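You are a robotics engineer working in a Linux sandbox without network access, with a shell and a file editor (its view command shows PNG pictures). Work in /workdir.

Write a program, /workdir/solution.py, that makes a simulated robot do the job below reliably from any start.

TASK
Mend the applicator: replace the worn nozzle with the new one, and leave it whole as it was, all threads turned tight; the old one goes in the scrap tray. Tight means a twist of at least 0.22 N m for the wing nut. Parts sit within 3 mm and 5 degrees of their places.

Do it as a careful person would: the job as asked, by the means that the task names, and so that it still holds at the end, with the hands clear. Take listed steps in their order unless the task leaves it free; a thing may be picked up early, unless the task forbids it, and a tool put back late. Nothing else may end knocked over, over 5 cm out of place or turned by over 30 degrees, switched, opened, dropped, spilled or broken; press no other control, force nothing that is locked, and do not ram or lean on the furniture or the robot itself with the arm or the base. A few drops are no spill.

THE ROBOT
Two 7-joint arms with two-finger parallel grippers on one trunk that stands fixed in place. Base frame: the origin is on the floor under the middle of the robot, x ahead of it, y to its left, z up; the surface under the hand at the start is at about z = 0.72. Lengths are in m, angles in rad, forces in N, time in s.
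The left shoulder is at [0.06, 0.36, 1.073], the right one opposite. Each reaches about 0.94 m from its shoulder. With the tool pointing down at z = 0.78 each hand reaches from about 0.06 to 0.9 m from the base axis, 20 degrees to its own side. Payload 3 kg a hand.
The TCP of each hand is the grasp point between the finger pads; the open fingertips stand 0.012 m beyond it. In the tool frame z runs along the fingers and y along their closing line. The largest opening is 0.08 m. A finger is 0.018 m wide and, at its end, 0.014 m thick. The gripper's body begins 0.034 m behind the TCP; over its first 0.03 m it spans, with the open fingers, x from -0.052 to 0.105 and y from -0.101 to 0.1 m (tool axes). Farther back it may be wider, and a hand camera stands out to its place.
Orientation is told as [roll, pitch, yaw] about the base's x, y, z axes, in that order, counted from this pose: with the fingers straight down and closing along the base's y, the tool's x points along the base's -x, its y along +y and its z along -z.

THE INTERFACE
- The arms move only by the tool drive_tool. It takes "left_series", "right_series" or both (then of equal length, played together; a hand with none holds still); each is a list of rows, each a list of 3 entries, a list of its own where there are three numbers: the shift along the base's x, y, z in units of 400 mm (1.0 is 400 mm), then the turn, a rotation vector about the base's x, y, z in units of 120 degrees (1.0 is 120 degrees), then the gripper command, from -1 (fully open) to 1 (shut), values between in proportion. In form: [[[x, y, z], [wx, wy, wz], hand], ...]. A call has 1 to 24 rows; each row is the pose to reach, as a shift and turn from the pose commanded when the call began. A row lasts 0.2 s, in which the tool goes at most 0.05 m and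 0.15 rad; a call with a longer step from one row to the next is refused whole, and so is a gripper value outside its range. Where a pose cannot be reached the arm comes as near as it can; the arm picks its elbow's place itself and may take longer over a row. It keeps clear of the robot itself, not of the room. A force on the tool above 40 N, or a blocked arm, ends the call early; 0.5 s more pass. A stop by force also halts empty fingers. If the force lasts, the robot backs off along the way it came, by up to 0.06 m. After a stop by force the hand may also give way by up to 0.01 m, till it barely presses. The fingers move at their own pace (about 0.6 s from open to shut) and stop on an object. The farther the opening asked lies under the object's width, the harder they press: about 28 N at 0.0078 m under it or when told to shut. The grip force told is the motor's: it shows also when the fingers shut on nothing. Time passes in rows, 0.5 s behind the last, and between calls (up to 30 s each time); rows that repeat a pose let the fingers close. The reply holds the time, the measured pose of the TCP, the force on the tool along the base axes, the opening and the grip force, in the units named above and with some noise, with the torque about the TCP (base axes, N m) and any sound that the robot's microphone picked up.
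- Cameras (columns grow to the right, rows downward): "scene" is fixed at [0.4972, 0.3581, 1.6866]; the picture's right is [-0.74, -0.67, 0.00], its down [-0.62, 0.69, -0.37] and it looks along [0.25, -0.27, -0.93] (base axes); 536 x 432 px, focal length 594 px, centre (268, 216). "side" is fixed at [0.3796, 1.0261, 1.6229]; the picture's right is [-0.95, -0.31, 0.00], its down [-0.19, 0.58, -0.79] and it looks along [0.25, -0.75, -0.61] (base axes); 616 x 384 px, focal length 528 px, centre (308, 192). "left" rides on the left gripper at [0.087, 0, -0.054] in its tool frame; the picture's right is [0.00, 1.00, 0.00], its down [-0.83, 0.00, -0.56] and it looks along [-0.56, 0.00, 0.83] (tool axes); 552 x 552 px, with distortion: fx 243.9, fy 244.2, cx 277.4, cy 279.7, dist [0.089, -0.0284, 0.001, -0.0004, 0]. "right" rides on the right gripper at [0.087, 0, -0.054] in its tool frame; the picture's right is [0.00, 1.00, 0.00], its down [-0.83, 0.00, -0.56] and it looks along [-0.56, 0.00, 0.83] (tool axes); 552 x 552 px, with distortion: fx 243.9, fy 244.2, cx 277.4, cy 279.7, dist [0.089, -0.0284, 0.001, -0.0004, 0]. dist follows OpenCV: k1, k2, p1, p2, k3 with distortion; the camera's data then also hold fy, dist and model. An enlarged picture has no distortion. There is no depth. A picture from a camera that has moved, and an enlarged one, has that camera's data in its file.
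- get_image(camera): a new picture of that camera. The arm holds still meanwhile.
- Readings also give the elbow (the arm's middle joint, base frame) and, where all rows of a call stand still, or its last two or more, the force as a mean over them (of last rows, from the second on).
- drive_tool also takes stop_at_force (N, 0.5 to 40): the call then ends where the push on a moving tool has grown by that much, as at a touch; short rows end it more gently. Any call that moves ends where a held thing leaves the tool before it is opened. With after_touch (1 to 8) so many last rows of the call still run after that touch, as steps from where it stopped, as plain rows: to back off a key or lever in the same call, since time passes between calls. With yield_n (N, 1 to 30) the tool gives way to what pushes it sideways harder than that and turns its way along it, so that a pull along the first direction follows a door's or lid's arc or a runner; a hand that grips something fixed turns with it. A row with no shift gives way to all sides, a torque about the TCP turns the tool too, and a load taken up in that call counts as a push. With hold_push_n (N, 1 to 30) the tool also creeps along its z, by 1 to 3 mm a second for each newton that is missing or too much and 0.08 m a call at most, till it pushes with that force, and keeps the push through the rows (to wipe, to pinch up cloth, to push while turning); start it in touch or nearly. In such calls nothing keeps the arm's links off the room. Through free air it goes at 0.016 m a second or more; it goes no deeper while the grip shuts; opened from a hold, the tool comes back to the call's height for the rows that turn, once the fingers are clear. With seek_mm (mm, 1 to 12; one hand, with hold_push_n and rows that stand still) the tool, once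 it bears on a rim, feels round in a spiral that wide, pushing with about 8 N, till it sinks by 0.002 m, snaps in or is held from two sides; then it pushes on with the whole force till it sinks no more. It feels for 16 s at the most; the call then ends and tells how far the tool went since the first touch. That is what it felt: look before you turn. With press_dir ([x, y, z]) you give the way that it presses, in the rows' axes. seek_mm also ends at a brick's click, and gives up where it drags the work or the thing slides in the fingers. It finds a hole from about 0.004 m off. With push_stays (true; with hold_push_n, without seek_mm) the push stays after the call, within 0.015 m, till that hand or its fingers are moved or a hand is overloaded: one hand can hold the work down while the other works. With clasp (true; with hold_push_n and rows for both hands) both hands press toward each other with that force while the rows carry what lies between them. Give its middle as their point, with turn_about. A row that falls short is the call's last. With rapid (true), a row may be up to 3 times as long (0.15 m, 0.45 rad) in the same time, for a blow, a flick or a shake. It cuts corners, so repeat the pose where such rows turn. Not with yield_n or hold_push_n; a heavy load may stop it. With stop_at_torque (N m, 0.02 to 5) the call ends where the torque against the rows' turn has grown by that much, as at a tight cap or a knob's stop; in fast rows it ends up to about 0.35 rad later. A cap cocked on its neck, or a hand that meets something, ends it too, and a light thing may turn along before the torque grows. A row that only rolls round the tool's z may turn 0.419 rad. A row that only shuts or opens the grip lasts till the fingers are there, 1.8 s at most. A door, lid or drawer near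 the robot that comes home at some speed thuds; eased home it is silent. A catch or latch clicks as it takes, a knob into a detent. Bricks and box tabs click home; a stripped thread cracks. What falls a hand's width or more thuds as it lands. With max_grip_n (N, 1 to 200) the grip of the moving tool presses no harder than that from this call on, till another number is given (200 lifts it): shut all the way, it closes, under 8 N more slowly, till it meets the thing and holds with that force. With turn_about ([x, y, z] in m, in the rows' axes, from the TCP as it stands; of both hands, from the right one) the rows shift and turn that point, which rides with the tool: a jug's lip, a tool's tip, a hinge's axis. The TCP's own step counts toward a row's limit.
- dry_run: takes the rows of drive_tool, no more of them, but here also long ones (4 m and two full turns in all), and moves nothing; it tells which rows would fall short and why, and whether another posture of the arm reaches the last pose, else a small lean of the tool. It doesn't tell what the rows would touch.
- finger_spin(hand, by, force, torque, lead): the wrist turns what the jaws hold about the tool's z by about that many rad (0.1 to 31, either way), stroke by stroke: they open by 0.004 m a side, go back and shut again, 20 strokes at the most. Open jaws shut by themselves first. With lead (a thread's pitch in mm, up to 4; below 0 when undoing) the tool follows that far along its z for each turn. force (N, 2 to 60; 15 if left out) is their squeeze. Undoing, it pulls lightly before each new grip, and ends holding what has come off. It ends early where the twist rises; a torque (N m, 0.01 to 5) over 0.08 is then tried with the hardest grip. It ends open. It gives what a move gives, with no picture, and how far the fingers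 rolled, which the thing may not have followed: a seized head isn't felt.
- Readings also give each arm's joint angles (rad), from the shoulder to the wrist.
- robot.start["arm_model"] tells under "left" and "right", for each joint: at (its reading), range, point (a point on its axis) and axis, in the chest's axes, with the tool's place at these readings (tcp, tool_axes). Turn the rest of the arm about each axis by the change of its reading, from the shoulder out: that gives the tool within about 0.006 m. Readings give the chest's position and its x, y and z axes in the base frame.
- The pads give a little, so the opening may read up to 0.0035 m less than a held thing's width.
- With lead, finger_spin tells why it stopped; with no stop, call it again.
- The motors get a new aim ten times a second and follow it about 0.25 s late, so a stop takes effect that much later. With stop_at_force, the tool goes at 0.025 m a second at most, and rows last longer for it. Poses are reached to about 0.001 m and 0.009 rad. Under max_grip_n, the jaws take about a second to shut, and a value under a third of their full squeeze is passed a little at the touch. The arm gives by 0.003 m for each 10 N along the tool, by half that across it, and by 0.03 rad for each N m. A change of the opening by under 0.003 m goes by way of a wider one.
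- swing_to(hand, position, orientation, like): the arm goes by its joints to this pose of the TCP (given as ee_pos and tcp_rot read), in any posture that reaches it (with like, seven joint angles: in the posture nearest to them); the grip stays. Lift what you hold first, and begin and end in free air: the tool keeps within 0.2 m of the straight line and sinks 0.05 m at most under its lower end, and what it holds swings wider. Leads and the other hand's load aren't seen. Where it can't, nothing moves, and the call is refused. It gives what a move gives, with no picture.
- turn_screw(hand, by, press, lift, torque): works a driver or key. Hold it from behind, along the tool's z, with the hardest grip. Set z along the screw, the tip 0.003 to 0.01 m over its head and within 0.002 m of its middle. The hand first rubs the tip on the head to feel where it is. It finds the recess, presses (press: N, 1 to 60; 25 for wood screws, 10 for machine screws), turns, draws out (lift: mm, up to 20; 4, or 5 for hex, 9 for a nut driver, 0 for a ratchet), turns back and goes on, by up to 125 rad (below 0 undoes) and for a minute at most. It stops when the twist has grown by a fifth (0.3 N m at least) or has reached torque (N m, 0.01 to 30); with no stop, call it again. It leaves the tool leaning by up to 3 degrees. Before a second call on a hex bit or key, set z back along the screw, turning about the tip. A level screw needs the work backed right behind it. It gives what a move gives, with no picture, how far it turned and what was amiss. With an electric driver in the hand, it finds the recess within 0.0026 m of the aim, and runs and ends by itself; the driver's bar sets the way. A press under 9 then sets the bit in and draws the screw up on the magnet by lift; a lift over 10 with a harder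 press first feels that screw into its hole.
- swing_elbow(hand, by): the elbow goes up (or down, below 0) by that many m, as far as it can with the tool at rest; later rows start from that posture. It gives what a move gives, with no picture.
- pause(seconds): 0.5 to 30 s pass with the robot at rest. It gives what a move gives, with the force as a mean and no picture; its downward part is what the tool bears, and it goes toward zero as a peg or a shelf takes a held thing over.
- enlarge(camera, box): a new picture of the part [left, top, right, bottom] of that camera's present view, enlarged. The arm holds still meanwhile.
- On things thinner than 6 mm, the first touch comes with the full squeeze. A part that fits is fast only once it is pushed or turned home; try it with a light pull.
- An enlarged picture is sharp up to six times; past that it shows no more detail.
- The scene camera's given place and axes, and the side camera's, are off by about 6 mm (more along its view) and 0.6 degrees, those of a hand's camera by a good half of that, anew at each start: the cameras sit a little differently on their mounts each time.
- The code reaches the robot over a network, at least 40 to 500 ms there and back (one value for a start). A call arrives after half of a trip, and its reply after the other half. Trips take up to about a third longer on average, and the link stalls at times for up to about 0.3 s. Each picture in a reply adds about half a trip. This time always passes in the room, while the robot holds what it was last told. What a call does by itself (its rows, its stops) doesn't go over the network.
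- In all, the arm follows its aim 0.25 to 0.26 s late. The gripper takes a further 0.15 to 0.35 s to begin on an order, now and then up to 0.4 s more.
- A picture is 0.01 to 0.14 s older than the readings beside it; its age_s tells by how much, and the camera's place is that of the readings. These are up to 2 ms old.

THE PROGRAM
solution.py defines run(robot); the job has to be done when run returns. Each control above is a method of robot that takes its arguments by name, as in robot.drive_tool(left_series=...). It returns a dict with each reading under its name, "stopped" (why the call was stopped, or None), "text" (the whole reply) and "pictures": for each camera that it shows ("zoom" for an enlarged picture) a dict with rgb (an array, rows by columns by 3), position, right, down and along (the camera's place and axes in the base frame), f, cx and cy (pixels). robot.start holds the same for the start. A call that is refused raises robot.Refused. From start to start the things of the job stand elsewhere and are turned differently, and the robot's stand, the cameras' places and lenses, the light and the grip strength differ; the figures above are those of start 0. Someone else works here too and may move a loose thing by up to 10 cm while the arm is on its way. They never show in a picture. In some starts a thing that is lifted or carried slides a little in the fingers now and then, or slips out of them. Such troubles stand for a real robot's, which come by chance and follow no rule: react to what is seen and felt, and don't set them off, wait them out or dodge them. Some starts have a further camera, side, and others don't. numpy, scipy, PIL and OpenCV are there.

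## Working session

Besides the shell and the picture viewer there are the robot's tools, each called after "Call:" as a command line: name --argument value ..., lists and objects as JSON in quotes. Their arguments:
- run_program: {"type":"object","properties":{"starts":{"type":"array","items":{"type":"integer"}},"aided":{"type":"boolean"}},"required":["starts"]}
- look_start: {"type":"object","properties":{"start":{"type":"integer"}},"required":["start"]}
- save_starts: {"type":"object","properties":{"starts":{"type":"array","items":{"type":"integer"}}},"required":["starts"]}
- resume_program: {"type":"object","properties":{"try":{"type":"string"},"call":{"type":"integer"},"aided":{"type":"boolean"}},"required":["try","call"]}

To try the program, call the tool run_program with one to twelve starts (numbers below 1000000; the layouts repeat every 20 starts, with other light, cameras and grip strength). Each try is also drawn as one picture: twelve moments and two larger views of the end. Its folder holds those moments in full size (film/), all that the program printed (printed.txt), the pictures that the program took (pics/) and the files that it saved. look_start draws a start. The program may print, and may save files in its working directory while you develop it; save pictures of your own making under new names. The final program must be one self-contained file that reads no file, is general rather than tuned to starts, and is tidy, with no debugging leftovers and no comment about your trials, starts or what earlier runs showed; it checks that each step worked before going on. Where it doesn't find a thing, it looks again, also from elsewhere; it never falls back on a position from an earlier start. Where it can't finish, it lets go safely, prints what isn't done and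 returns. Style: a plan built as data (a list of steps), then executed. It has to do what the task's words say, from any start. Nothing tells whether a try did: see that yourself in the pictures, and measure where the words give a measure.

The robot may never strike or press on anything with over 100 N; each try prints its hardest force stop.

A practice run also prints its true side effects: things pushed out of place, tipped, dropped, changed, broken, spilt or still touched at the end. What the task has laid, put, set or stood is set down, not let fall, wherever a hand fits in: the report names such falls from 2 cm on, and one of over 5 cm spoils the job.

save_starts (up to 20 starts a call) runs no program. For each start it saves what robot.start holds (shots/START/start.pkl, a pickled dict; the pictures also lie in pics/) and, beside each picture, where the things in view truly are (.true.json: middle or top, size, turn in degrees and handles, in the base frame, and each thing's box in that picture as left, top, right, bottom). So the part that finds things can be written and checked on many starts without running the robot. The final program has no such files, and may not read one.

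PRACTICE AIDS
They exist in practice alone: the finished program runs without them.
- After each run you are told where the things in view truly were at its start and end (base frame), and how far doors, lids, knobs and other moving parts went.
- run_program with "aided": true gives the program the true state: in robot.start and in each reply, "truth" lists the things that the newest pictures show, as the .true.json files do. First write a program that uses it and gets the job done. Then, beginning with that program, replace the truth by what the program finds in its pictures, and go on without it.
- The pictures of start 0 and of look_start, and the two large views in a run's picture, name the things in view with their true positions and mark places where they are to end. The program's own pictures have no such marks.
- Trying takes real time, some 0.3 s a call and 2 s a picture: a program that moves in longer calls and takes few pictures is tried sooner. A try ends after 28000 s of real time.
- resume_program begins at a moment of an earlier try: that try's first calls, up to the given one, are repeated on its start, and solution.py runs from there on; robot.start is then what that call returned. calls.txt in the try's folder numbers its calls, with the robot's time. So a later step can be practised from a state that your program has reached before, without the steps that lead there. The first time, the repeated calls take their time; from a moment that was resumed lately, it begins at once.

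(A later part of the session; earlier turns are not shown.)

```bash
cd /workdir; ls -d runs/031* ; for s in 35 36 37; do echo "#### $s"; grep -n "passed its limit\|force on the tool" runs/031*start$s/log.txt | cut -c1-330; done
```

```text
runs/031_start32
runs/031_start33
runs/031_start34
runs/031_start35
runs/031_start36
runs/031_start37
runs/031_start38
runs/031_start39
runs/031_start41
runs/031_start46
runs/031_start47
runs/031_start51
#### 35
23:[21 34s]   drive 14 {'stop_at_force': 4} [0.7348, 0.1502, 0.8461] [0.0, 0.0, 1.398] F [-0.3, -0.7, 0.3] T -0.04 w 0.0001 [[0.4, 0.8, -0.1, 1.5, 0.1, 0.8, 1.6], "stopped in row 14 (left hand): the force on the tool changed by as much as was asked; the commanded pose now lies on the row's line, as far along as t"]
152:[99 247s]   drive 9  [0.7314, 0.2167, 0.8261] [-0.004, 0.005, -0.745] F [3.1, 6.7, -0.2] T -0.35 w 0.0268 [[0.3, 0.7, -0.2, 1.6, 0.2, 0.8, -0.6], 'stopped in row 5 (left hand): the force on the tool passed its limit at 40 N (the readings are from after the stop); the commanded pose is now the mea']
153:[99 247s] turn_nut TROUBLE a move was stopped (stopped in row 5 (left hand): the force on the tool passed its limit at 40 N (the readings are from after the stop); the commanded pose is now the measured one)
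155:[101 249s]   drive 13 {'stop_at_force': 4} [0.7314, 0.2167, 0.8261] [-0.004, 0.005, -0.743] F [0.5, 1.6, 0.2] T -0.24 w 0.0268 [[0.3, 0.7, -0.2, 1.6, 0.2, 0.8, -0.6], "stopped in row 3 (left hand): the force on the tool changed by as much as was asked; the commanded pose now lies on the row's line, as far along as th"]
185:[118 278s]   drive 15 {'stop_at_force': 4} [0.5803, 0.0891, 0.7397] [0.002, 0.0, -1.573] F [0.1, 0.0, 0.1] T -0.04 w 0.0163 [[0.4, 0.7, 0.0, 2.0, -0.1, 0.4, -1.0], "stopped in row 11 (left hand): the force on the tool changed by as much as was asked; the commanded pose now lies on the row's line, as far along as t"]
#### 36
23:[21 33s]   drive 14 {'stop_at_force': 4} [0.7364, 0.1992, 0.8462] [0.002, 0.0, 1.402] F [0.6, -0.4, 1.0] T 0.04 w 0.0 [[0.3, 0.7, -0.1, 1.6, 0.1, 0.8, 1.6], "stopped in row 14 (left hand): the force on the tool changed by as much as was asked; the commanded pose now lies on the row's line, as far along as t"]
163:[105 238s]   drive 12 {'stop_at_force': 4} [0.6285, 0.1997, 0.7468] [0.0, -0.417, -0.394] F [0.0, 0.0, 0.1] T 0.01 w 0.0162 [[0.1, 0.7, 0.1, 2.2, 0.2, -0.2, -0.3], "stopped in row 3 (left hand): the force on the tool changed by as much as was asked; the commanded pose now lies on the row's line, as far along as th"]
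206:[129 290s]   drive 15 {'stop_at_force': 4} [0.6302, 0.1991, 0.7408] [-0.002, -0.002, -0.002] F [-0.8, -0.6, 0.1] T 0.02 w 0.0179 [[0.6, 0.7, -0.3, 2.0, 0.5, 0.5, -0.0], "stopped in row 10 (left hand): the force on the tool changed by as much as was asked; the commanded pose now lies on the row's line, as far along as t"]
283:[171 390s]   drive 12 {'stop_at_force': 4} [0.5732, 0.2239, 0.7429] [-0.005, 0.932, 0.78] F [0.0, -0.3, 0.3] T 0.0 w 0.0377 [[0.3, 0.9, -0.3, 1.7, 0.9, 1.5, 0.3], "stopped in row 2 (left hand): the force on the tool changed by as much as was asked; the commanded pose now lies on the row's line, as far along as th"]
368:[218 505s]   drive 8  [0.7527, 0.2573, 0.8299] [-0.012, -0.021, 0.101] F [6.5, 2.1, -0.2] T -0.02 w 0.0 [[0.6, 0.8, -0.5, 1.6, 0.5, 0.8, -0.0], 'stopped in row 6 (left hand): the force on the tool passed its limit at 50 N (the readings are from after the stop); the commanded pose is now the mea']
369:[218 505s] turn_nut TROUBLE a move was stopped (stopped in row 6 (left hand): the force on the tool passed its limit at 50 N (the readings are from after the stop); the commanded pose is now the measured one)
398:[234 533s]   drive 15 {'stop_at_force': 4} [0.6306, 0.2097, 0.7386] [0.002, -0.002, -0.002] F [0.5, 0.2, 0.1] T 0.02 w 0.0174 [[0.7, 0.8, -0.4, 2.0, 0.6, 0.5, -0.1], "stopped in row 11 (left hand): the force on the tool changed by as much as was asked; the commanded pose now lies on the row's line, as far along as t"]
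474:[275 634s]   drive 24 {'stop_at_force': 4} [0.5705, 0.2203, 0.7344] [-0.002, 0.004, 0.785] F [-0.9, 0.8, -0.3] T 0.0 w 0.0257 [[1.0, 0.8, -0.6, 2.2, 0.9, 0.5, 0.4], "stopped in row 16 (left hand): the force on the tool changed by as much as was asked; the commanded pose now lies on the row's line, as far along as t"]
514:[297 695s]   drive 24 {'stop_at_force': 4} [0.5695, 0.2072, 0.7439] [0.003, -0.582, -1.579] F [1.1, 0.8, 0.5] T 0.0 w 0.0379 [[0.4, 0.6, -0.2, 2.2, 1.3, 0.7, -2.5], "stopped in row 14 (left hand): the force on the tool changed by as much as was asked; the commanded pose now lies on the row's line, as far along as t"]
562:[323 754s]   drive 15 {'stop_at_force': 4} [0.6303, 0.1986, 0.7402] [-0.003, -0.002, 0.002] F [-0.5, -0.9, 0.5] T 0.03 w 0.0175 [[1.0, 0.9, -0.7, 1.9, 0.9, 0.7, -0.3], "stopped in row 11 (left hand): the force on the tool changed by as much as was asked; the commanded pose now lies on the row's line, as far along as t"]
#### 37
23:[21 36s]   drive 14 {'stop_at_force': 4} [0.7354, 0.1998, 0.8462] [-0.001, 0.0, 1.402] F [-0.6, -0.2, 0.6] T 0.02 w 0.0 [[0.3, 0.7, -0.1, 1.6, 0.1, 0.8, 1.6], "stopped in row 14 (left hand): the force on the tool changed by as much as was asked; the commanded pose now lies on the row's line, as far along as t"]
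165:[104 283s]   drive 12 {'stop_at_force': 4} [0.6108, 0.2199, 0.7459] [-0.002, 0.003, 0.389] F [-0.4, -0.3, 0.8] T -0.03 w 0.0162 [[0.6, 0.7, -0.3, 2.1, 0.5, 0.5, 0.3], "stopped in row 3 (left hand): the force on the tool changed by as much as was asked; the commanded pose now lies on the row's line, as far along as th"]
208:[128 336s]   drive 14 {'stop_at_force': 4} [0.6309, 0.2098, 0.7385] [0.004, -0.002, -0.005] F [-0.7, -0.1, -0.7] T -0.03 w 0.0173 [[0.5, 0.7, -0.3, 2.0, 0.4, 0.5, -0.0], "stopped in row 10 (left hand): the force on the tool changed by as much as was asked; the commanded pose now lies on the row's line, as far along as t"]
277:[167 428s]   drive 9  [0.749, 0.2465, 0.8329] [-0.005, -0.028, -0.189] F [5.0, -2.0, 1.0] T 0.0 w 0.0001 [[0.5, 0.8, -0.4, 1.6, 0.4, 0.8, -0.2], 'stopped in row 6 (left hand): the force on the tool passed its limit at 56 N (the readings are from after the stop); the commanded pose is now the mea']
278:[167 428s] turn_nut TROUBLE a move was stopped (stopped in row 6 (left hand): the force on the tool passed its limit at 56 N (the readings are from after the stop); the commanded pose is now the measured one)
290:[175 444s]   drive 8  [0.7422, 0.2479, 0.8293] [-0.003, -0.016, -0.332] F [2.9, -5.1, 1.7] T -0.42 w 0.0263 [[0.4, 0.8, -0.3, 1.6, 0.3, 0.8, -0.4], 'stopped in row 5 (left hand): the force on the tool passed its limit at 40 N (the readings are from after the stop); the commanded pose is now the mea']
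291:[175 444s] turn_nut TROUBLE a move was stopped (stopped in row 5 (left hand): the force on the tool passed its limit at 40 N (the readings are from after the stop); the commanded pose is now the measured one)
293:[177 446s]   drive 13 {'stop_at_force': 4} [0.7423, 0.2479, 0.8293] [-0.003, -0.014, -0.33] F [-1.0, -2.8, -0.2] T -0.11 w 0.0263 [[0.4, 0.8, -0.3, 1.6, 0.3, 0.8, -0.4], "stopped in row 2 (left hand): the force on the tool changed by as much as was asked; the commanded pose now lies on the row's line, as far along as th"]
305:[185 461s]   drive 8  [0.7468, 0.2505, 0.8325] [-0.01, -0.021, -0.021] F [5.9, 0.5, 0.3] T -0.03 w 0.0248 [[0.5, 0.8, -0.4, 1.6, 0.4, 0.8, -0.1], 'stopped in row 6 (left hand): the force on the tool passed its limit at 50 N (the readings are from after the stop); the commanded pose is now the mea']
306:[185 461s] turn_nut TROUBLE a move was stopped (stopped in row 6 (left hand): the force on the tool passed its limit at 50 N (the readings are from after the stop); the commanded pose is now the measured one)
308:[187 463s]   drive 13 {'stop_at_force': 4} [0.7458, 0.2501, 0.8329] [-0.01, -0.018, -0.021] F [1.1, -0.2, -0.2] T 0.02 w 0.0248 [[0.5, 0.8, -0.4, 1.6, 0.4, 0.8, -0.1], "stopped in row 3 (left hand): the force on the tool changed by as much as was asked; the commanded pose now lies on the row's line, as far along as th"]
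387:[230 564s]   drive 14 {'stop_at_force': 4} [0.6311, 0.2096, 0.7393] [0.002, 0.002, 0.0] F [-0.1, -0.7, 0.2] T 0.0 w 0.0172 [[0.7, 0.8, -0.4, 2.0, 0.6, 0.5, -0.1], "stopped in row 10 (left hand): the force on the tool changed by as much as was asked; the commanded pose now lies on the row's line, as far along as t"]
501:[293 722s]   drive 14 {'stop_at_force': 4} [0.6307, 0.2204, 0.7397] [-0.002, 0.002, -0.002] F [0.8, 0.3, 0.0] T 0.01 w 0.0173 [[1.0, 0.9, -0.7, 1.9, 1.0, 0.7, -0.4], "stopped in row 10 (left hand): the force on the tool changed by as much as was asked; the commanded pose now lies on the row's line, as far along as t"]
```

```bash
cd /workdir; cp solution.py fallback_v1.py; sed -n 105,160p runs/031_start35/log.txt | cut -c1-260; cat runs/031_start35/printed.txt
```

```text
[73 165s] check_hold  left nut at [0.7359 0.2064 0.8575] yaw 84.6 lean 0.1 | err [-0.1  0.4 -0.5] true yaw 63.0 tilt 0   
[73 165s] INJECT DROP left nut 0 14
[74 168s]   drive 5  [0.7225, 0.1962, 0.8706] [0.004, -0.002, 1.227] F [0.2, 0.9, 0.0] T 0.03 w 0.0 [[0.6, 0.7, -0.4, 1.7, 0.4, 0.9, 1.3]]
[75 169s]   drive 1  [0.7225, 0.1962, 0.8706] [0.004, -0.002, 1.227] F [0.5, 1.0, 0.5] T 0.04 w 0.034 [[0.6, 0.7, -0.4, 1.7, 0.4, 0.9, 1.3]]
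[76 172s]   drive 9 {'stop_at_force': 15} [0.7231, 0.1951, 0.9114] [0.004, -0.002, 1.227] F [-0.1, -0.5, 0.7] T 0.0 w 0.034 [[0.6, 0.6, -0.5, 1.6, 0.3, 0.9, 1.3]]
[76 172s] check_hold     
[77 173s]   drive 6  [0.7137, 0.1603, 0.9112] [-0.002, 0.0, 1.3] F [-0.8, -0.3, -0.6] T -0.01 w 0.0795 [[0.7, 0.6, -0.5, 1.6, 0.3, 0.9, 1.4]]
[77 173s] check_hold     
[78 173s] picture
[79 177s]   drive 16  [0.6866, 0.2014, 0.911] [-0.002, -0.003, -0.147] F [-0.6, 0.2, 0.2] T 0.01 w 0.0795 [[0.5, 0.5, -0.2, 1.8, 0.2, 0.8, 0.0]]
[79 177s] check_hold     
[80 177s] picture
[81 181s]   drive 16  [0.7229, 0.2317, 0.9099] [-0.005, 0.005, -1.593] F [0.8, 0.1, 0.7] T 0.01 w 0.0795 [[0.2, 0.6, 0.0, 1.7, -0.0, 0.9, -1.4]]
[81 181s] check_hold     
[82 181s] picture
[83 185s]   drive 16  [0.7589, 0.1998, 0.9098] [-0.005, 0.0, -3.046] F [0.1, -1.0, 0.2] T 0.01 w 0.0795 [[0.0, 0.7, 0.3, 1.5, -0.2, 1.0, -2.7]]
[83 185s] check_hold     
[84 185s] picture
[84 185s] sightings left nut 5.7s [(0.47, [0.823, 0.16, 0.767], 90), (0.46, [0.823, 0.16, 0.767], 90), (0.46, [0.823, 0.159, 0.766], 75), (0.46, [0.823, 0.159, 0.766], 76), (0.45, [0.822, 0.156, 0.732], 90)]
[84 185s] sightings left nut 4.8s [(0.75, [0.735, 0.206, 0.821], 0), (0.73, [0.735, 0.206, 0.821], 1), (0.65, [0.734, 0.206, 0.83], 178), (0.64, [0.734, 0.206, 0.83], 178), (0.63, [0.732, 0.206, 0.823], 51)]
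[84 185s] sightings left nut 5.4s [(0.51, [0.837, 0.32, 0.78], 157), (0.51, [0.835, 0.32, 0.782], 165), (0.51, [0.828, 0.318, 0.784], 90), (0.49, [0.828, 0.319, 0.784], 81), (0.49, [0.824, 0.315, 0.783], 90)]
[84 185s] sightings left nut 5.0s [(0.55, [0.856, 0.373, 0.738], 90), (0.55, [0.857, 0.376, 0.737], 90), (0.54, [0.863, 0.374, 0.757], 90), (0.54, [0.831, 0.366, 0.774], 54), (0.53, [0.829, 0.364, 0.778], 90)]
[84 185s] sightings left nut 5.4s [(0.75, [0.735, 0.206, 0.821], 0), (0.73, [0.735, 0.206, 0.821], 1), (0.65, [0.734, 0.206, 0.83], 178), (0.65, [0.734, 0.206, 0.83], 178), (0.64, [0.734, 0.206, 0.83], 178)]
[85 214s]   drive 5  [0.7604, 0.2089, 0.8822] [0.001, -0.003, -3.028] F [-0.6, -0.3, -0.3] T 0.02 w 0.0795 [[0.0, 0.7, 0.3, 1.5, -0.2, 0.9, -2.7]]
[85 214s] check_hold     
[86 214s] picture
[87 218s]   drive 16  [0.7346, 0.2342, 0.884] [0.0, 0.002, -1.574] F [-0.9, -0.8, -0.1] T 0.02 w 0.0795 [[0.2, 0.6, -0.0, 1.6, 0.0, 0.9, -1.4]]
[87 218s] check_hold     
[88 218s] picture
[89 222s]   drive 16  [0.707, 0.209, 0.8844] [-0.001, -0.004, -0.123] F [-0.5, 0.9, -0.4] T 0.01 w 0.0795 [[0.5, 0.6, -0.3, 1.8, 0.2, 0.8, -0.0]]
[89 222s] check_hold     
[90 222s] picture
[91 226s]   drive 16  [0.7276, 0.1791, 0.8832] [0.0, 0.002, 1.328] F [0.2, -0.4, -1.1] T -0.02 w 0.0795 [[0.7, 0.7, -0.5, 1.6, 0.4, 0.9, 1.4]]
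[91 226s] check_hold     
[92 226s] picture
[92 226s] sightings left nut 6.1s [(0.77, [0.735, 0.206, 0.82], 0), (0.75, [0.734, 0.206, 0.821], 2), (0.64, [0.735, 0.206, 0.83], 180), (0.62, [0.734, 0.206, 0.83], 178), (0.61, [0.739, 0.205, 0.824], 90)]
[92 226s] examine True left nut at [0.7345 0.2059 0.8205] yaw 64.1 lean 0.0 | err [-0.5 -0.1  0.5] true yaw 63.0 tilt 0   
[92 226s] search  left nut at [0.7345 0.2059 0.8205] yaw 64.1 lean 0.0 | err [-0.5 -0.1  0.5] true yaw 63.0 tilt 0   
[93 236s]   drive 15  [0.7325, 0.1926, 0.869] [-0.002, -0.002, -0.346] F [-0.8, -0.2, 0.8] T 0.0 w 0.0577 [[0.4, 0.7, -0.2, 1.6, 0.2, 0.9, -0.2]]
[94 240s]   drive 15  [0.7357, 0.2058, 0.8532] [-0.002, 0.003, -2.026] F [1.2, 1.1, 0.4] T -0.03 w 0.0364 [[0.1, 0.7, 0.1, 1.6, -0.1, 0.8, -1.8]]
[94 240s] check_hold     
[95 240s] picture
[95 240s] see_wings  left nut at [0.7345 0.2059 0.8205] yaw 60.0 lean 0.0 | err [-0.5 -0.1  0.5] true yaw 63.0 tilt 0   
[96 242s]   drive 1  [0.7357, 0.2056, 0.8534] [-0.002, 0.004, -2.089] F [0.1, 0.2, 0.3] T 0.01 w 0.0343 [[0.1, 0.7, 0.1, 1.6, -0.1, 0.8, -1.8]]
[97 244s]   drive 6 {'stop_at_force': 5} [0.7364, 0.2065, 0.827] [-0.002, 0.004, -2.098] F [0.1, 0.5, 0.1] T 0.03 w 0.0343 [[0.1, 0.8, 0.1, 1.6, -0.1, 0.8, -1.8]]
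[97 244s] check_hold     
[98 245s]   drive 1  [0.7357, 0.2069, 0.8271] [-0.002, 0.004, -2.1] F [-3.6, 1.0, 0.4] T -0.01 w 0.0173 [[0.1, 0.8, 0.1, 1.6, -0.1, 0.8, -1.8]]
[99 247s]   drive 9  [0.7314, 0.2167, 0.8261] [-0.004, 0.005, -0.745] F [3.1, 6.7, -0.2] T -0.35 w 0.0268 [[0.3, 0.7, -0.2, 1.6, 0.2, 0.8, -0.6], 'stopped in row 5 (left hand): the force on the tool passed its limit at 40 N (the readings are from after the sto
[99 247s] turn_nut TROUBLE a move was stopped (stopped in row 5 (left hand): the force on the tool passed its limit at 40 N (the readings are from after the stop); the commanded pose is now the measured one)
[100 248s]   drive 3  [0.7314, 0.2167, 0.8261] [-0.004, 0.005, -0.743] F [2.4, 3.0, 1.1] T -0.28 w 0.0268 [[0.3, 0.7, -0.2, 1.6, 0.2, 0.8, -0.6]]
[101 249s]   drive 13 {'stop_at_force': 4} [0.7314, 0.2167, 0.8261] [-0.004, 0.005, -0.743] F [0.5, 1.6, 0.2] T -0.24 w 0.0268 [[0.3, 0.7, -0.2, 1.6, 0.2, 0.8, -0.6], "stopped in row 3 (left hand): the force on the tool changed by as much as was asked; the com
[102 251s]   drive 1  [0.7304, 0.2149, 0.8263] [-0.004, 0.004, -0.743] F [0.4, 0.2, 0.5] T -0.01 w 0.0437 [[0.3, 0.7, -0.2, 1.6, 0.2, 0.8, -0.6]]
[103 253s]   drive 9 {'stop_at_force': 15} [0.7301, 0.2164, 0.8666] [-0.012, 0.009, -0.743] F [-0.3, 1.2, 0.1] T -0.02 w 0.0437 [[0.3, 0.7, -0.2, 1.6, 0.1, 0.9, -0.6]]
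[103 253s] check_hold     
[104 257s]   drive 18  [0.7356, 0.205, 0.8537] [-0.004, 0.002, 1.049] F [0.9, 0.5, -0.1] T -0.05 w 0.0341 [[0.6, 0.8, -0.5, 1.6, 0.4, 0.9, 1.0]]
[104 257s] check_hold     
aside: a move was stopped (the held thing left the tool; the commanded pose is now the measured one)
the left nut slipped out of the fingers
aside: a move was stopped (stopped in row 5 (left hand): the force on the tool passed its limit at 40 N (the readings are from after the stop); the commanded pose is now the measured one)
aside True 121
back: a move was stopped (the held thing left the tool; the commanded pose is now the measured one)
the left nut slipped out of the fingers
back: the left nut is nowhere to be seen
ENDED Budget()
```

```bash
cd /workdir; sed -n 335,370p runs/031_start36/log.txt | cut -c1-260; echo; sed -n 245,310p runs/031_start37/log.txt | cut -c1-240
```

```text
[198 450s] check_hold     
[199 450s] picture
[200 454s]   drive 16  [0.716, 0.2825, 0.9097] [0.002, 0.002, -1.517] F [-0.4, 0.5, 0.0] T 0.01 w 0.0799 [[0.4, 0.5, -0.3, 1.8, 0.2, 0.9, -1.5]]
[200 454s] check_hold     
[201 454s] picture
[202 458s]   drive 16  [0.7533, 0.2548, 0.9099] [0.0, 0.004, -2.971] F [-0.1, -0.6, -0.1] T 0.01 w 0.0799 [[0.2, 0.6, -0.0, 1.6, 0.0, 0.9, -2.8]]
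[202 458s] check_hold     
[203 458s] picture
[203 458s] sightings left nut 9.2s [(0.76, [0.736, 0.255, 0.821], 0), (0.74, [0.735, 0.255, 0.821], 2), (0.68, [0.736, 0.255, 0.83], 178), (0.68, [0.736, 0.255, 0.83], 178), (0.66, [0.736, 0.255, 0.83], 179)]
[204 470s]   drive 5  [0.7623, 0.2616, 0.8828] [0.0, 0.003, -2.953] F [-0.4, 0.7, -0.1] T 0.02 w 0.0799 [[0.1, 0.7, -0.0, 1.5, 0.0, 0.9, -2.8]]
[204 470s] check_hold     
[205 470s] picture
[206 474s]   drive 16  [0.7328, 0.283, 0.8835] [0.0, -0.004, -1.504] F [0.5, 0.0, -1.0] T 0.01 w 0.0799 [[0.3, 0.6, -0.3, 1.7, 0.2, 0.9, -1.5]]
[206 474s] check_hold     
[207 474s] picture
[208 478s]   drive 16  [0.7082, 0.2565, 0.884] [0.0, 0.0, -0.049] F [0.4, -0.8, 0.0] T -0.02 w 0.0799 [[0.6, 0.6, -0.6, 1.8, 0.4, 0.9, -0.2]]
[208 478s] check_hold     
[209 478s] picture
[210 482s]   drive 16  [0.7309, 0.2274, 0.8831] [-0.002, 0.0, 1.394] F [-0.2, 0.3, 0.3] T 0.05 w 0.0799 [[0.8, 0.8, -0.8, 1.6, 0.6, 1.0, 1.2]]
[210 482s] check_hold     
[211 482s] picture
[211 482s] sightings left nut 9.7s [(0.79, [0.736, 0.255, 0.82], 0), (0.79, [0.736, 0.255, 0.82], 0), (0.77, [0.736, 0.255, 0.82], 1), (0.77, [0.736, 0.255, 0.82], 1), (0.68, [0.736, 0.255, 0.824], 151)]
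[211 482s] examine True left nut at [0.7357 0.2553 0.8204] yaw -83.6 lean 0.0 | err [ 0.7 -0.7  0.4] true yaw -83.0 tilt 0   
[211 482s] search  left nut at [0.7357 0.2553 0.8204] yaw -83.6 lean 0.0 | err [ 0.7 -0.7  0.4] true yaw -83.0 tilt 0   
[212 496s]   drive 13  [0.7331, 0.2423, 0.8692] [0.005, 0.002, -0.031] F [0.5, -0.1, -0.1] T -0.02 w 0.0572 [[0.6, 0.7, -0.5, 1.6, 0.4, 0.9, -0.1]]
[213 499s]   drive 13  [0.7349, 0.2555, 0.8537] [0.0, 0.0, -1.457] F [-0.2, -0.6, -0.1] T 0.0 w 0.0338 [[0.4, 0.7, -0.3, 1.7, 0.2, 0.8, -1.4]]
[213 499s] check_hold     
[214 499s] picture
[214 499s] see_wings  left nut at [0.7357 0.2553 0.8204] yaw 90.0 lean 0.0 | err [ 0.7 -0.7  0.4] true yaw -83.0 tilt 0   
[215 500s]   drive 1  [0.7345, 0.2555, 0.8544] [0.0, 0.002, -1.576] F [0.6, -0.1, 0.0] T 0.0 w 0.0338 [[0.4, 0.7, -0.2, 1.7, 0.2, 0.8, -1.5]]
[216 502s]   drive 6 {'stop_at_force': 5} [0.7336, 0.2547, 0.8279] [-0.002, 0.002, -1.573] F [0.5, 0.1, 0.3] T 0.01 w 0.0338 [[0.3, 0.7, -0.2, 1.7, 0.2, 0.8, -1.5]]
[216 502s] check_hold     
[217 503s]   drive 1  [0.735, 0.2546, 0.8279] [0.002, 0.0, -1.573] F [4.7, -0.4, 0.0] T 0.0 w 0.0172 [[0.3, 0.7, -0.2, 1.7, 0.2, 0.8, -1.5]]
[218 505s]   drive 8  [0.7527, 0.2573, 0.8299] [-0.012, -0.021, 0.101] F [6.5, 2.1, -0.2] T -0.02 w 0.0 [[0.6, 0.8, -0.5, 1.6, 0.5, 0.8, -0.0], 'stopped in row 6 (left hand): the force on the tool passed its limit at 50 N (the readings are from after the stop)
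[218 505s] turn_nut TROUBLE a move was stopped (stopped in row 6 (left hand): the force on the tool passed its limit at 50 N (the readings are from after the stop); the commanded pose is now the measured one)
[219 507s]   drive 1  [0.7528, 0.2575, 0.8299] [-0.012, -0.019, 0.103] F [0.1, -0.8, 0.3] T -0.02 w 0.0341 [[0.6, 0.8, -0.5, 1.6, 0.5, 0.8, -0.0]]

[148 371s] picture
[149 375s]   drive 16  [0.7313, 0.2916, 0.9087] [-0.005, -0.002, -1.501] F [0.2, -0.2, -0.1] T 0.0 w 0.08 [[0.2, 0.6, -0.1, 1.7, 0.1, 0.9, -1.5]]
[149 375s] check_hold     
[150 375s] picture
[151 380s]   drive 16  [0.7696, 0.2638, 0.9094] [-0.003, 0.0, -2.948] F [-0.2, -0.3, 1.1] T 0.0 w 0.08 [[0.0, 0.7, 0.1, 1.5, -0.1, 1.0, -2.8]]
[151 380s] check_hold     
[152 380s] picture
[152 380s] sightings left nut 7.6s [(0.77, [0.734, 0.256, 0.82], 0), (0.77, [0.734, 0.256, 0.82], 0), (0.76, [0.734, 0.256, 0.82], 0), (0.76, [0.734, 0.256, 0.82], 0), (0.67, [0.734, 0.256, 0.83], 180)]
[153 390s]   drive 5  [0.7627, 0.2622, 0.8831] [0.002, 0.0, -2.957] F [-0.2, -0.2, 0.4] T 0.02 w 0.08 [[0.0, 0.7, 0.1, 1.5, -0.1, 0.9, -2.8]]
[153 390s] check_hold     
[154 390s] picture
[155 394s]   drive 16  [0.7332, 0.2833, 0.8826] [0.004, -0.002, -1.503] F [-0.2, 0.0, -0.5] T 0.0 w 0.08 [[0.2, 0.6, -0.2, 1.7, 0.1, 0.8, -1.5]]
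[155 394s] check_hold     
[156 394s] picture
[157 399s]   drive 16  [0.7067, 0.2579, 0.8832] [0.002, 0.002, -0.054] F [0.3, -1.4, -0.4] T 0.01 w 0.08 [[0.5, 0.6, -0.4, 1.8, 0.3, 0.8, -0.1]]
[157 399s] check_hold     
[158 399s] picture
[159 403s]   drive 16  [0.7298, 0.2288, 0.8829] [0.002, 0.002, 1.395] F [-0.5, -0.4, -0.1] T 0.02 w 0.08 [[0.7, 0.7, -0.6, 1.6, 0.5, 0.9, 1.3]]
[159 403s] check_hold     
[160 403s] picture
[160 403s] sightings left nut 8.0s [(0.79, [0.734, 0.256, 0.821], 0), (0.79, [0.734, 0.256, 0.821], 0), (0.77, [0.734, 0.256, 0.821], 1), (0.77, [0.734, 0.256, 0.821], 1), (0.65, [0.734, 0.256, 0.83], 179)]
[160 403s] examine True left nut at [0.7345 0.2563 0.8206] yaw 74.8 lean 0.0 | err [-0.5  0.3  0.6] true yaw 75.0 tilt 0   
[160 403s] search  left nut at [0.7345 0.2563 0.8206] yaw 74.8 lean 0.0 | err [-0.5  0.3  0.6] true yaw 75.0 tilt 0   
[161 416s]   drive 15  [0.7321, 0.2424, 0.8687] [-0.002, -0.002, -0.286] F [0.5, 0.3, 0.3] T 0.02 w 0.071 [[0.5, 0.7, -0.3, 1.7, 0.3, 0.8, -0.3]]
[162 421s]   drive 14  [0.7355, 0.2563, 0.8534] [0.0, 0.0, -1.838] F [-0.4, 0.5, 0.1] T -0.01 w 0.0343 [[0.2, 0.7, -0.0, 1.7, 0.0, 0.8, -1.7]]
[162 421s] check_hold     
[163 421s] picture
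[163 421s] see_wings  left nut at [0.7345 0.2563 0.8206] yaw 75.0 lean 0.0 | err [-0.5  0.3  0.6] true yaw 75.0 tilt 0   
[164 422s]   drive 1  [0.7355, 0.2563, 0.8534] [0.0, 0.0, -1.829] F [0.8, -0.2, 0.5] T -0.04 w 0.0343 [[0.2, 0.7, -0.0, 1.7, 0.0, 0.8, -1.7]]
[165 424s]   drive 6 {'stop_at_force': 5} [0.7351, 0.2557, 0.8268] [0.0, 0.0, -1.829] F [0.5, 0.3, -0.3] T 0.05 w 0.0343 [[0.2, 0.7, -0.0, 1.7, 0.0, 0.8, -1.7]]
[165 424s] check_hold     
[166 426s]   drive 1  [0.7349, 0.2557, 0.827] [0.0, 0.0, -1.829] F [-0.6, -0.1, -0.3] T 0.01 w 0.0173 [[0.2, 0.7, -0.0, 1.7, 0.0, 0.8, -1.7]]
[167 428s]   drive 9  [0.749, 0.2465, 0.8329] [-0.005, -0.028, -0.189] F [5.0, -2.0, 1.0] T 0.0 w 0.0001 [[0.5, 0.8, -0.4, 1.6, 0.4, 0.8, -0.2], 'stopped in row 6 (left hand): the force on the tool passed its limit at 56 N (the readings are
[167 428s] turn_nut TROUBLE a move was stopped (stopped in row 6 (left hand): the force on the tool passed its limit at 56 N (the readings are from after the stop); the commanded pose is now the measured one)
[168 430s]   drive 1  [0.7495, 0.2465, 0.8321] [-0.005, -0.024, -0.185] F [-0.4, 0.0, 0.9] T 0.01 w 0.0338 [[0.5, 0.8, -0.4, 1.6, 0.4, 0.8, -0.2]]
[169 432s]   drive 9 {'stop_at_force': 15} [0.7485, 0.2478, 0.8708] [-0.005, -0.025, -0.194] F [0.4, 0.4, 0.0] T 0.0 w 0.0338 [[0.5, 0.7, -0.4, 1.6, 0.3, 0.9, -0.2]]
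[169 432s] check_hold     
[170 437s]   drive 17  [0.7352, 0.2558, 0.8528] [0.004, 0.002, -1.836] F [-0.7, -0.7, -0.7] T 0.02 w 0.0338 [[0.2, 0.7, -0.1, 1.7, 0.1, 0.8, -1.7]]
[170 437s] check_hold     
[171 437s] picture
[171 437s] see_wings  left nut at [0.7345 0.2563 0.8206] yaw 90.0 lean 0.0 | err [-0.5  0.3  0.6] true yaw 95.0 tilt 0   
[172 438s]   drive 2  [0.7346, 0.2558, 0.8523] [-0.003, 0.005, -1.569] F [0.5, 0.5, 0.4] T -0.01 w 0.0338 [[0.3, 0.7, -0.1, 1.7, 0.1, 0.8, -1.5]]
[173 440s]   drive 6 {'stop_at_force': 5} [0.7356, 0.2562, 0.8271] [-0.004, 0.005, -1.573] F [0.5, 0.2, 0.5] T -0.02 w 0.0338 [[0.2, 0.7, -0.1, 1.7, 0.1, 0.8, -1.5]]
[173 440s] check_hold     
[174 442s]   drive 1  [0.7349, 0.2562, 0.827] [0.002, 0.0, -1.574] F [-1.6, 0.4, -1.0] T -0.01 w 0.0172 [[0.2, 0.7, -0.1, 1.7, 0.1, 0.8, -1.5]]
[175 444s]   drive 8  [0.7422, 0.2479, 0.8293] [-0.003, -0.016, -0.332] F [2.9, -5.1, 1.7] T -0.42 w 0.0263 [[0.4, 0.8, -0.3, 1.6, 0.3, 0.8, -0.4], 'stopped in row 5 (left hand): the force on the tool passed its limit at 40 N (the readings 
[175 444s] turn_nut TROUBLE a move was stopped (stopped in row 5 (left hand): the force on the tool passed its limit at 40 N (the readings are from after the stop); the commanded pose is now the measured one)
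[176 445s]   drive 3  [0.7422, 0.2479, 0.8293] [-0.003, -0.016, -0.332] F [1.0, -3.1, -0.2] T -0.43 w 0.0263 [[0.4, 0.8, -0.3, 1.6, 0.3, 0.8, -0.4]]
[177 446s]   drive 13 {'stop_at_force': 4} [0.7423, 0.2479, 0.8293] [-0.003, -0.014, -0.33] F [-1.0, -2.8, -0.2] T -0.11 w 0.0263 [[0.4, 0.8, -0.3, 1.6, 0.3, 0.8, -0.4], "stopped in row 2 (left hand): the force on the tool changed by as muc
[178 448s]   drive 1  [0.7424, 0.2503, 0.8297] [0.0, -0.009, -0.327] F [1.3, 2.5, 0.1] T 0.02 w 0.0433 [[0.4, 0.8, -0.3, 1.6, 0.3, 0.8, -0.4]]
[179 450s]   drive 9 {'stop_at_force': 15} [0.7421, 0.2502, 0.8694] [-0.002, -0.009, -0.328] F [0.6, -0.3, 0.3] T -0.01 w 0.0435 [[0.5, 0.7, -0.3, 1.6, 0.3, 0.9, -0.3]]
[179 450s] check_hold     
[180 454s]   drive 14  [0.7347, 0.2566, 0.8529] [0.003, 0.0, -1.571] F [-0.2, 0.1, 0.2] T 0.01 w 0.0338 [[0.3, 0.7, -0.1, 1.7, 0.1, 0.8, -1.5]]
[180 454s] check_hold     
[181 454s] picture
[181 454s] see_wings  left nut at [0.7345 0.2563 0.8206] yaw 97.5 lean 0.0 | err [-0.5  0.3  0.6] true yaw 95.0 tilt 0   
[182 456s]   drive 1  [0.7349, 0.2571, 0.8532] [0.003, 0.0, -1.433] F [-1.1, -0.2, -0.6] T 0.04 w 0.0338 [[0.3, 0.7, -0.1, 1.7, 0.1, 0.8, -1.4]]
[183 458s]   drive 6 {'stop_at_force': 5} [0.7352, 0.2569, 0.8275] [0.004, 0.0, -1.436] F [-0.1, 0.9, 0.5] T -0.01 w 0.0338 [[0.3, 0.7, -0.1, 1.7, 0.1, 0.8, -1.4]]
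[183 458s] check_hold     
[184 459s]   drive 1  [0.7348, 0.2567, 0.8275] [-0.002, 0.007, -1.436] F [-2.9, -0.5, 0.8] T 0.03 w 0.0174 [[0.3, 0.7, -0.1, 1.7, 0.1, 0.8, -1.4]]
[185 461s]   drive 8  [0.7468, 0.2505, 0.8325] [-0.01, -0.021, -0.021] F [5.9, 0.5, 0.3] T -0.03 w 0.0248 [[0.5, 0.8, -0.4, 1.6, 0.4, 0.8, -0.1], 'stopped in row 6 (left hand): the force on the tool passed its limit at 50 N (the readings ar
[185 461s] turn_nut TROUBLE a move was stopped (stopped in row 6 (left hand): the force on the tool passed its limit at 50 N (the readings are from after the stop); the commanded pose is now the measured one)
[186 462s]   drive 3  [0.7468, 0.2505, 0.8325] [-0.011, -0.023, -0.019] F [3.8, 1.4, 0.0] T -0.08 w 0.0247 [[0.5, 0.8, -0.4, 1.6, 0.4, 0.8, -0.1]]
[187 463s]   drive 13 {'stop_at_force': 4} [0.7458, 0.2501, 0.8329] [-0.01, -0.018, -0.021] F [1.1, -0.2, -0.2] T 0.02 w 0.0248 [[0.5, 0.8, -0.4, 1.6, 0.4, 0.8, -0.1], "stopped in row 3 (left hand): the force on the tool changed by as much 
[188 465s]   drive 1  [0.7447, 0.2506, 0.8321] [-0.01, -0.019, -0.021] F [0.6, -0.2, 0.0] T 0.0 w 0.0419 [[0.5, 0.8, -0.4, 1.6, 0.4, 0.8, -0.1]]
[189 467s]   drive 9 {'stop_at_force': 15} [0.7452, 0.2508, 0.873] [-0.01, -0.019, -0.021] F [0.0, 0.4, 0.5] T 0.01 w 0.0419 [[0.5, 0.7, -0.4, 1.6, 0.3, 0.9, -0.1]]
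```

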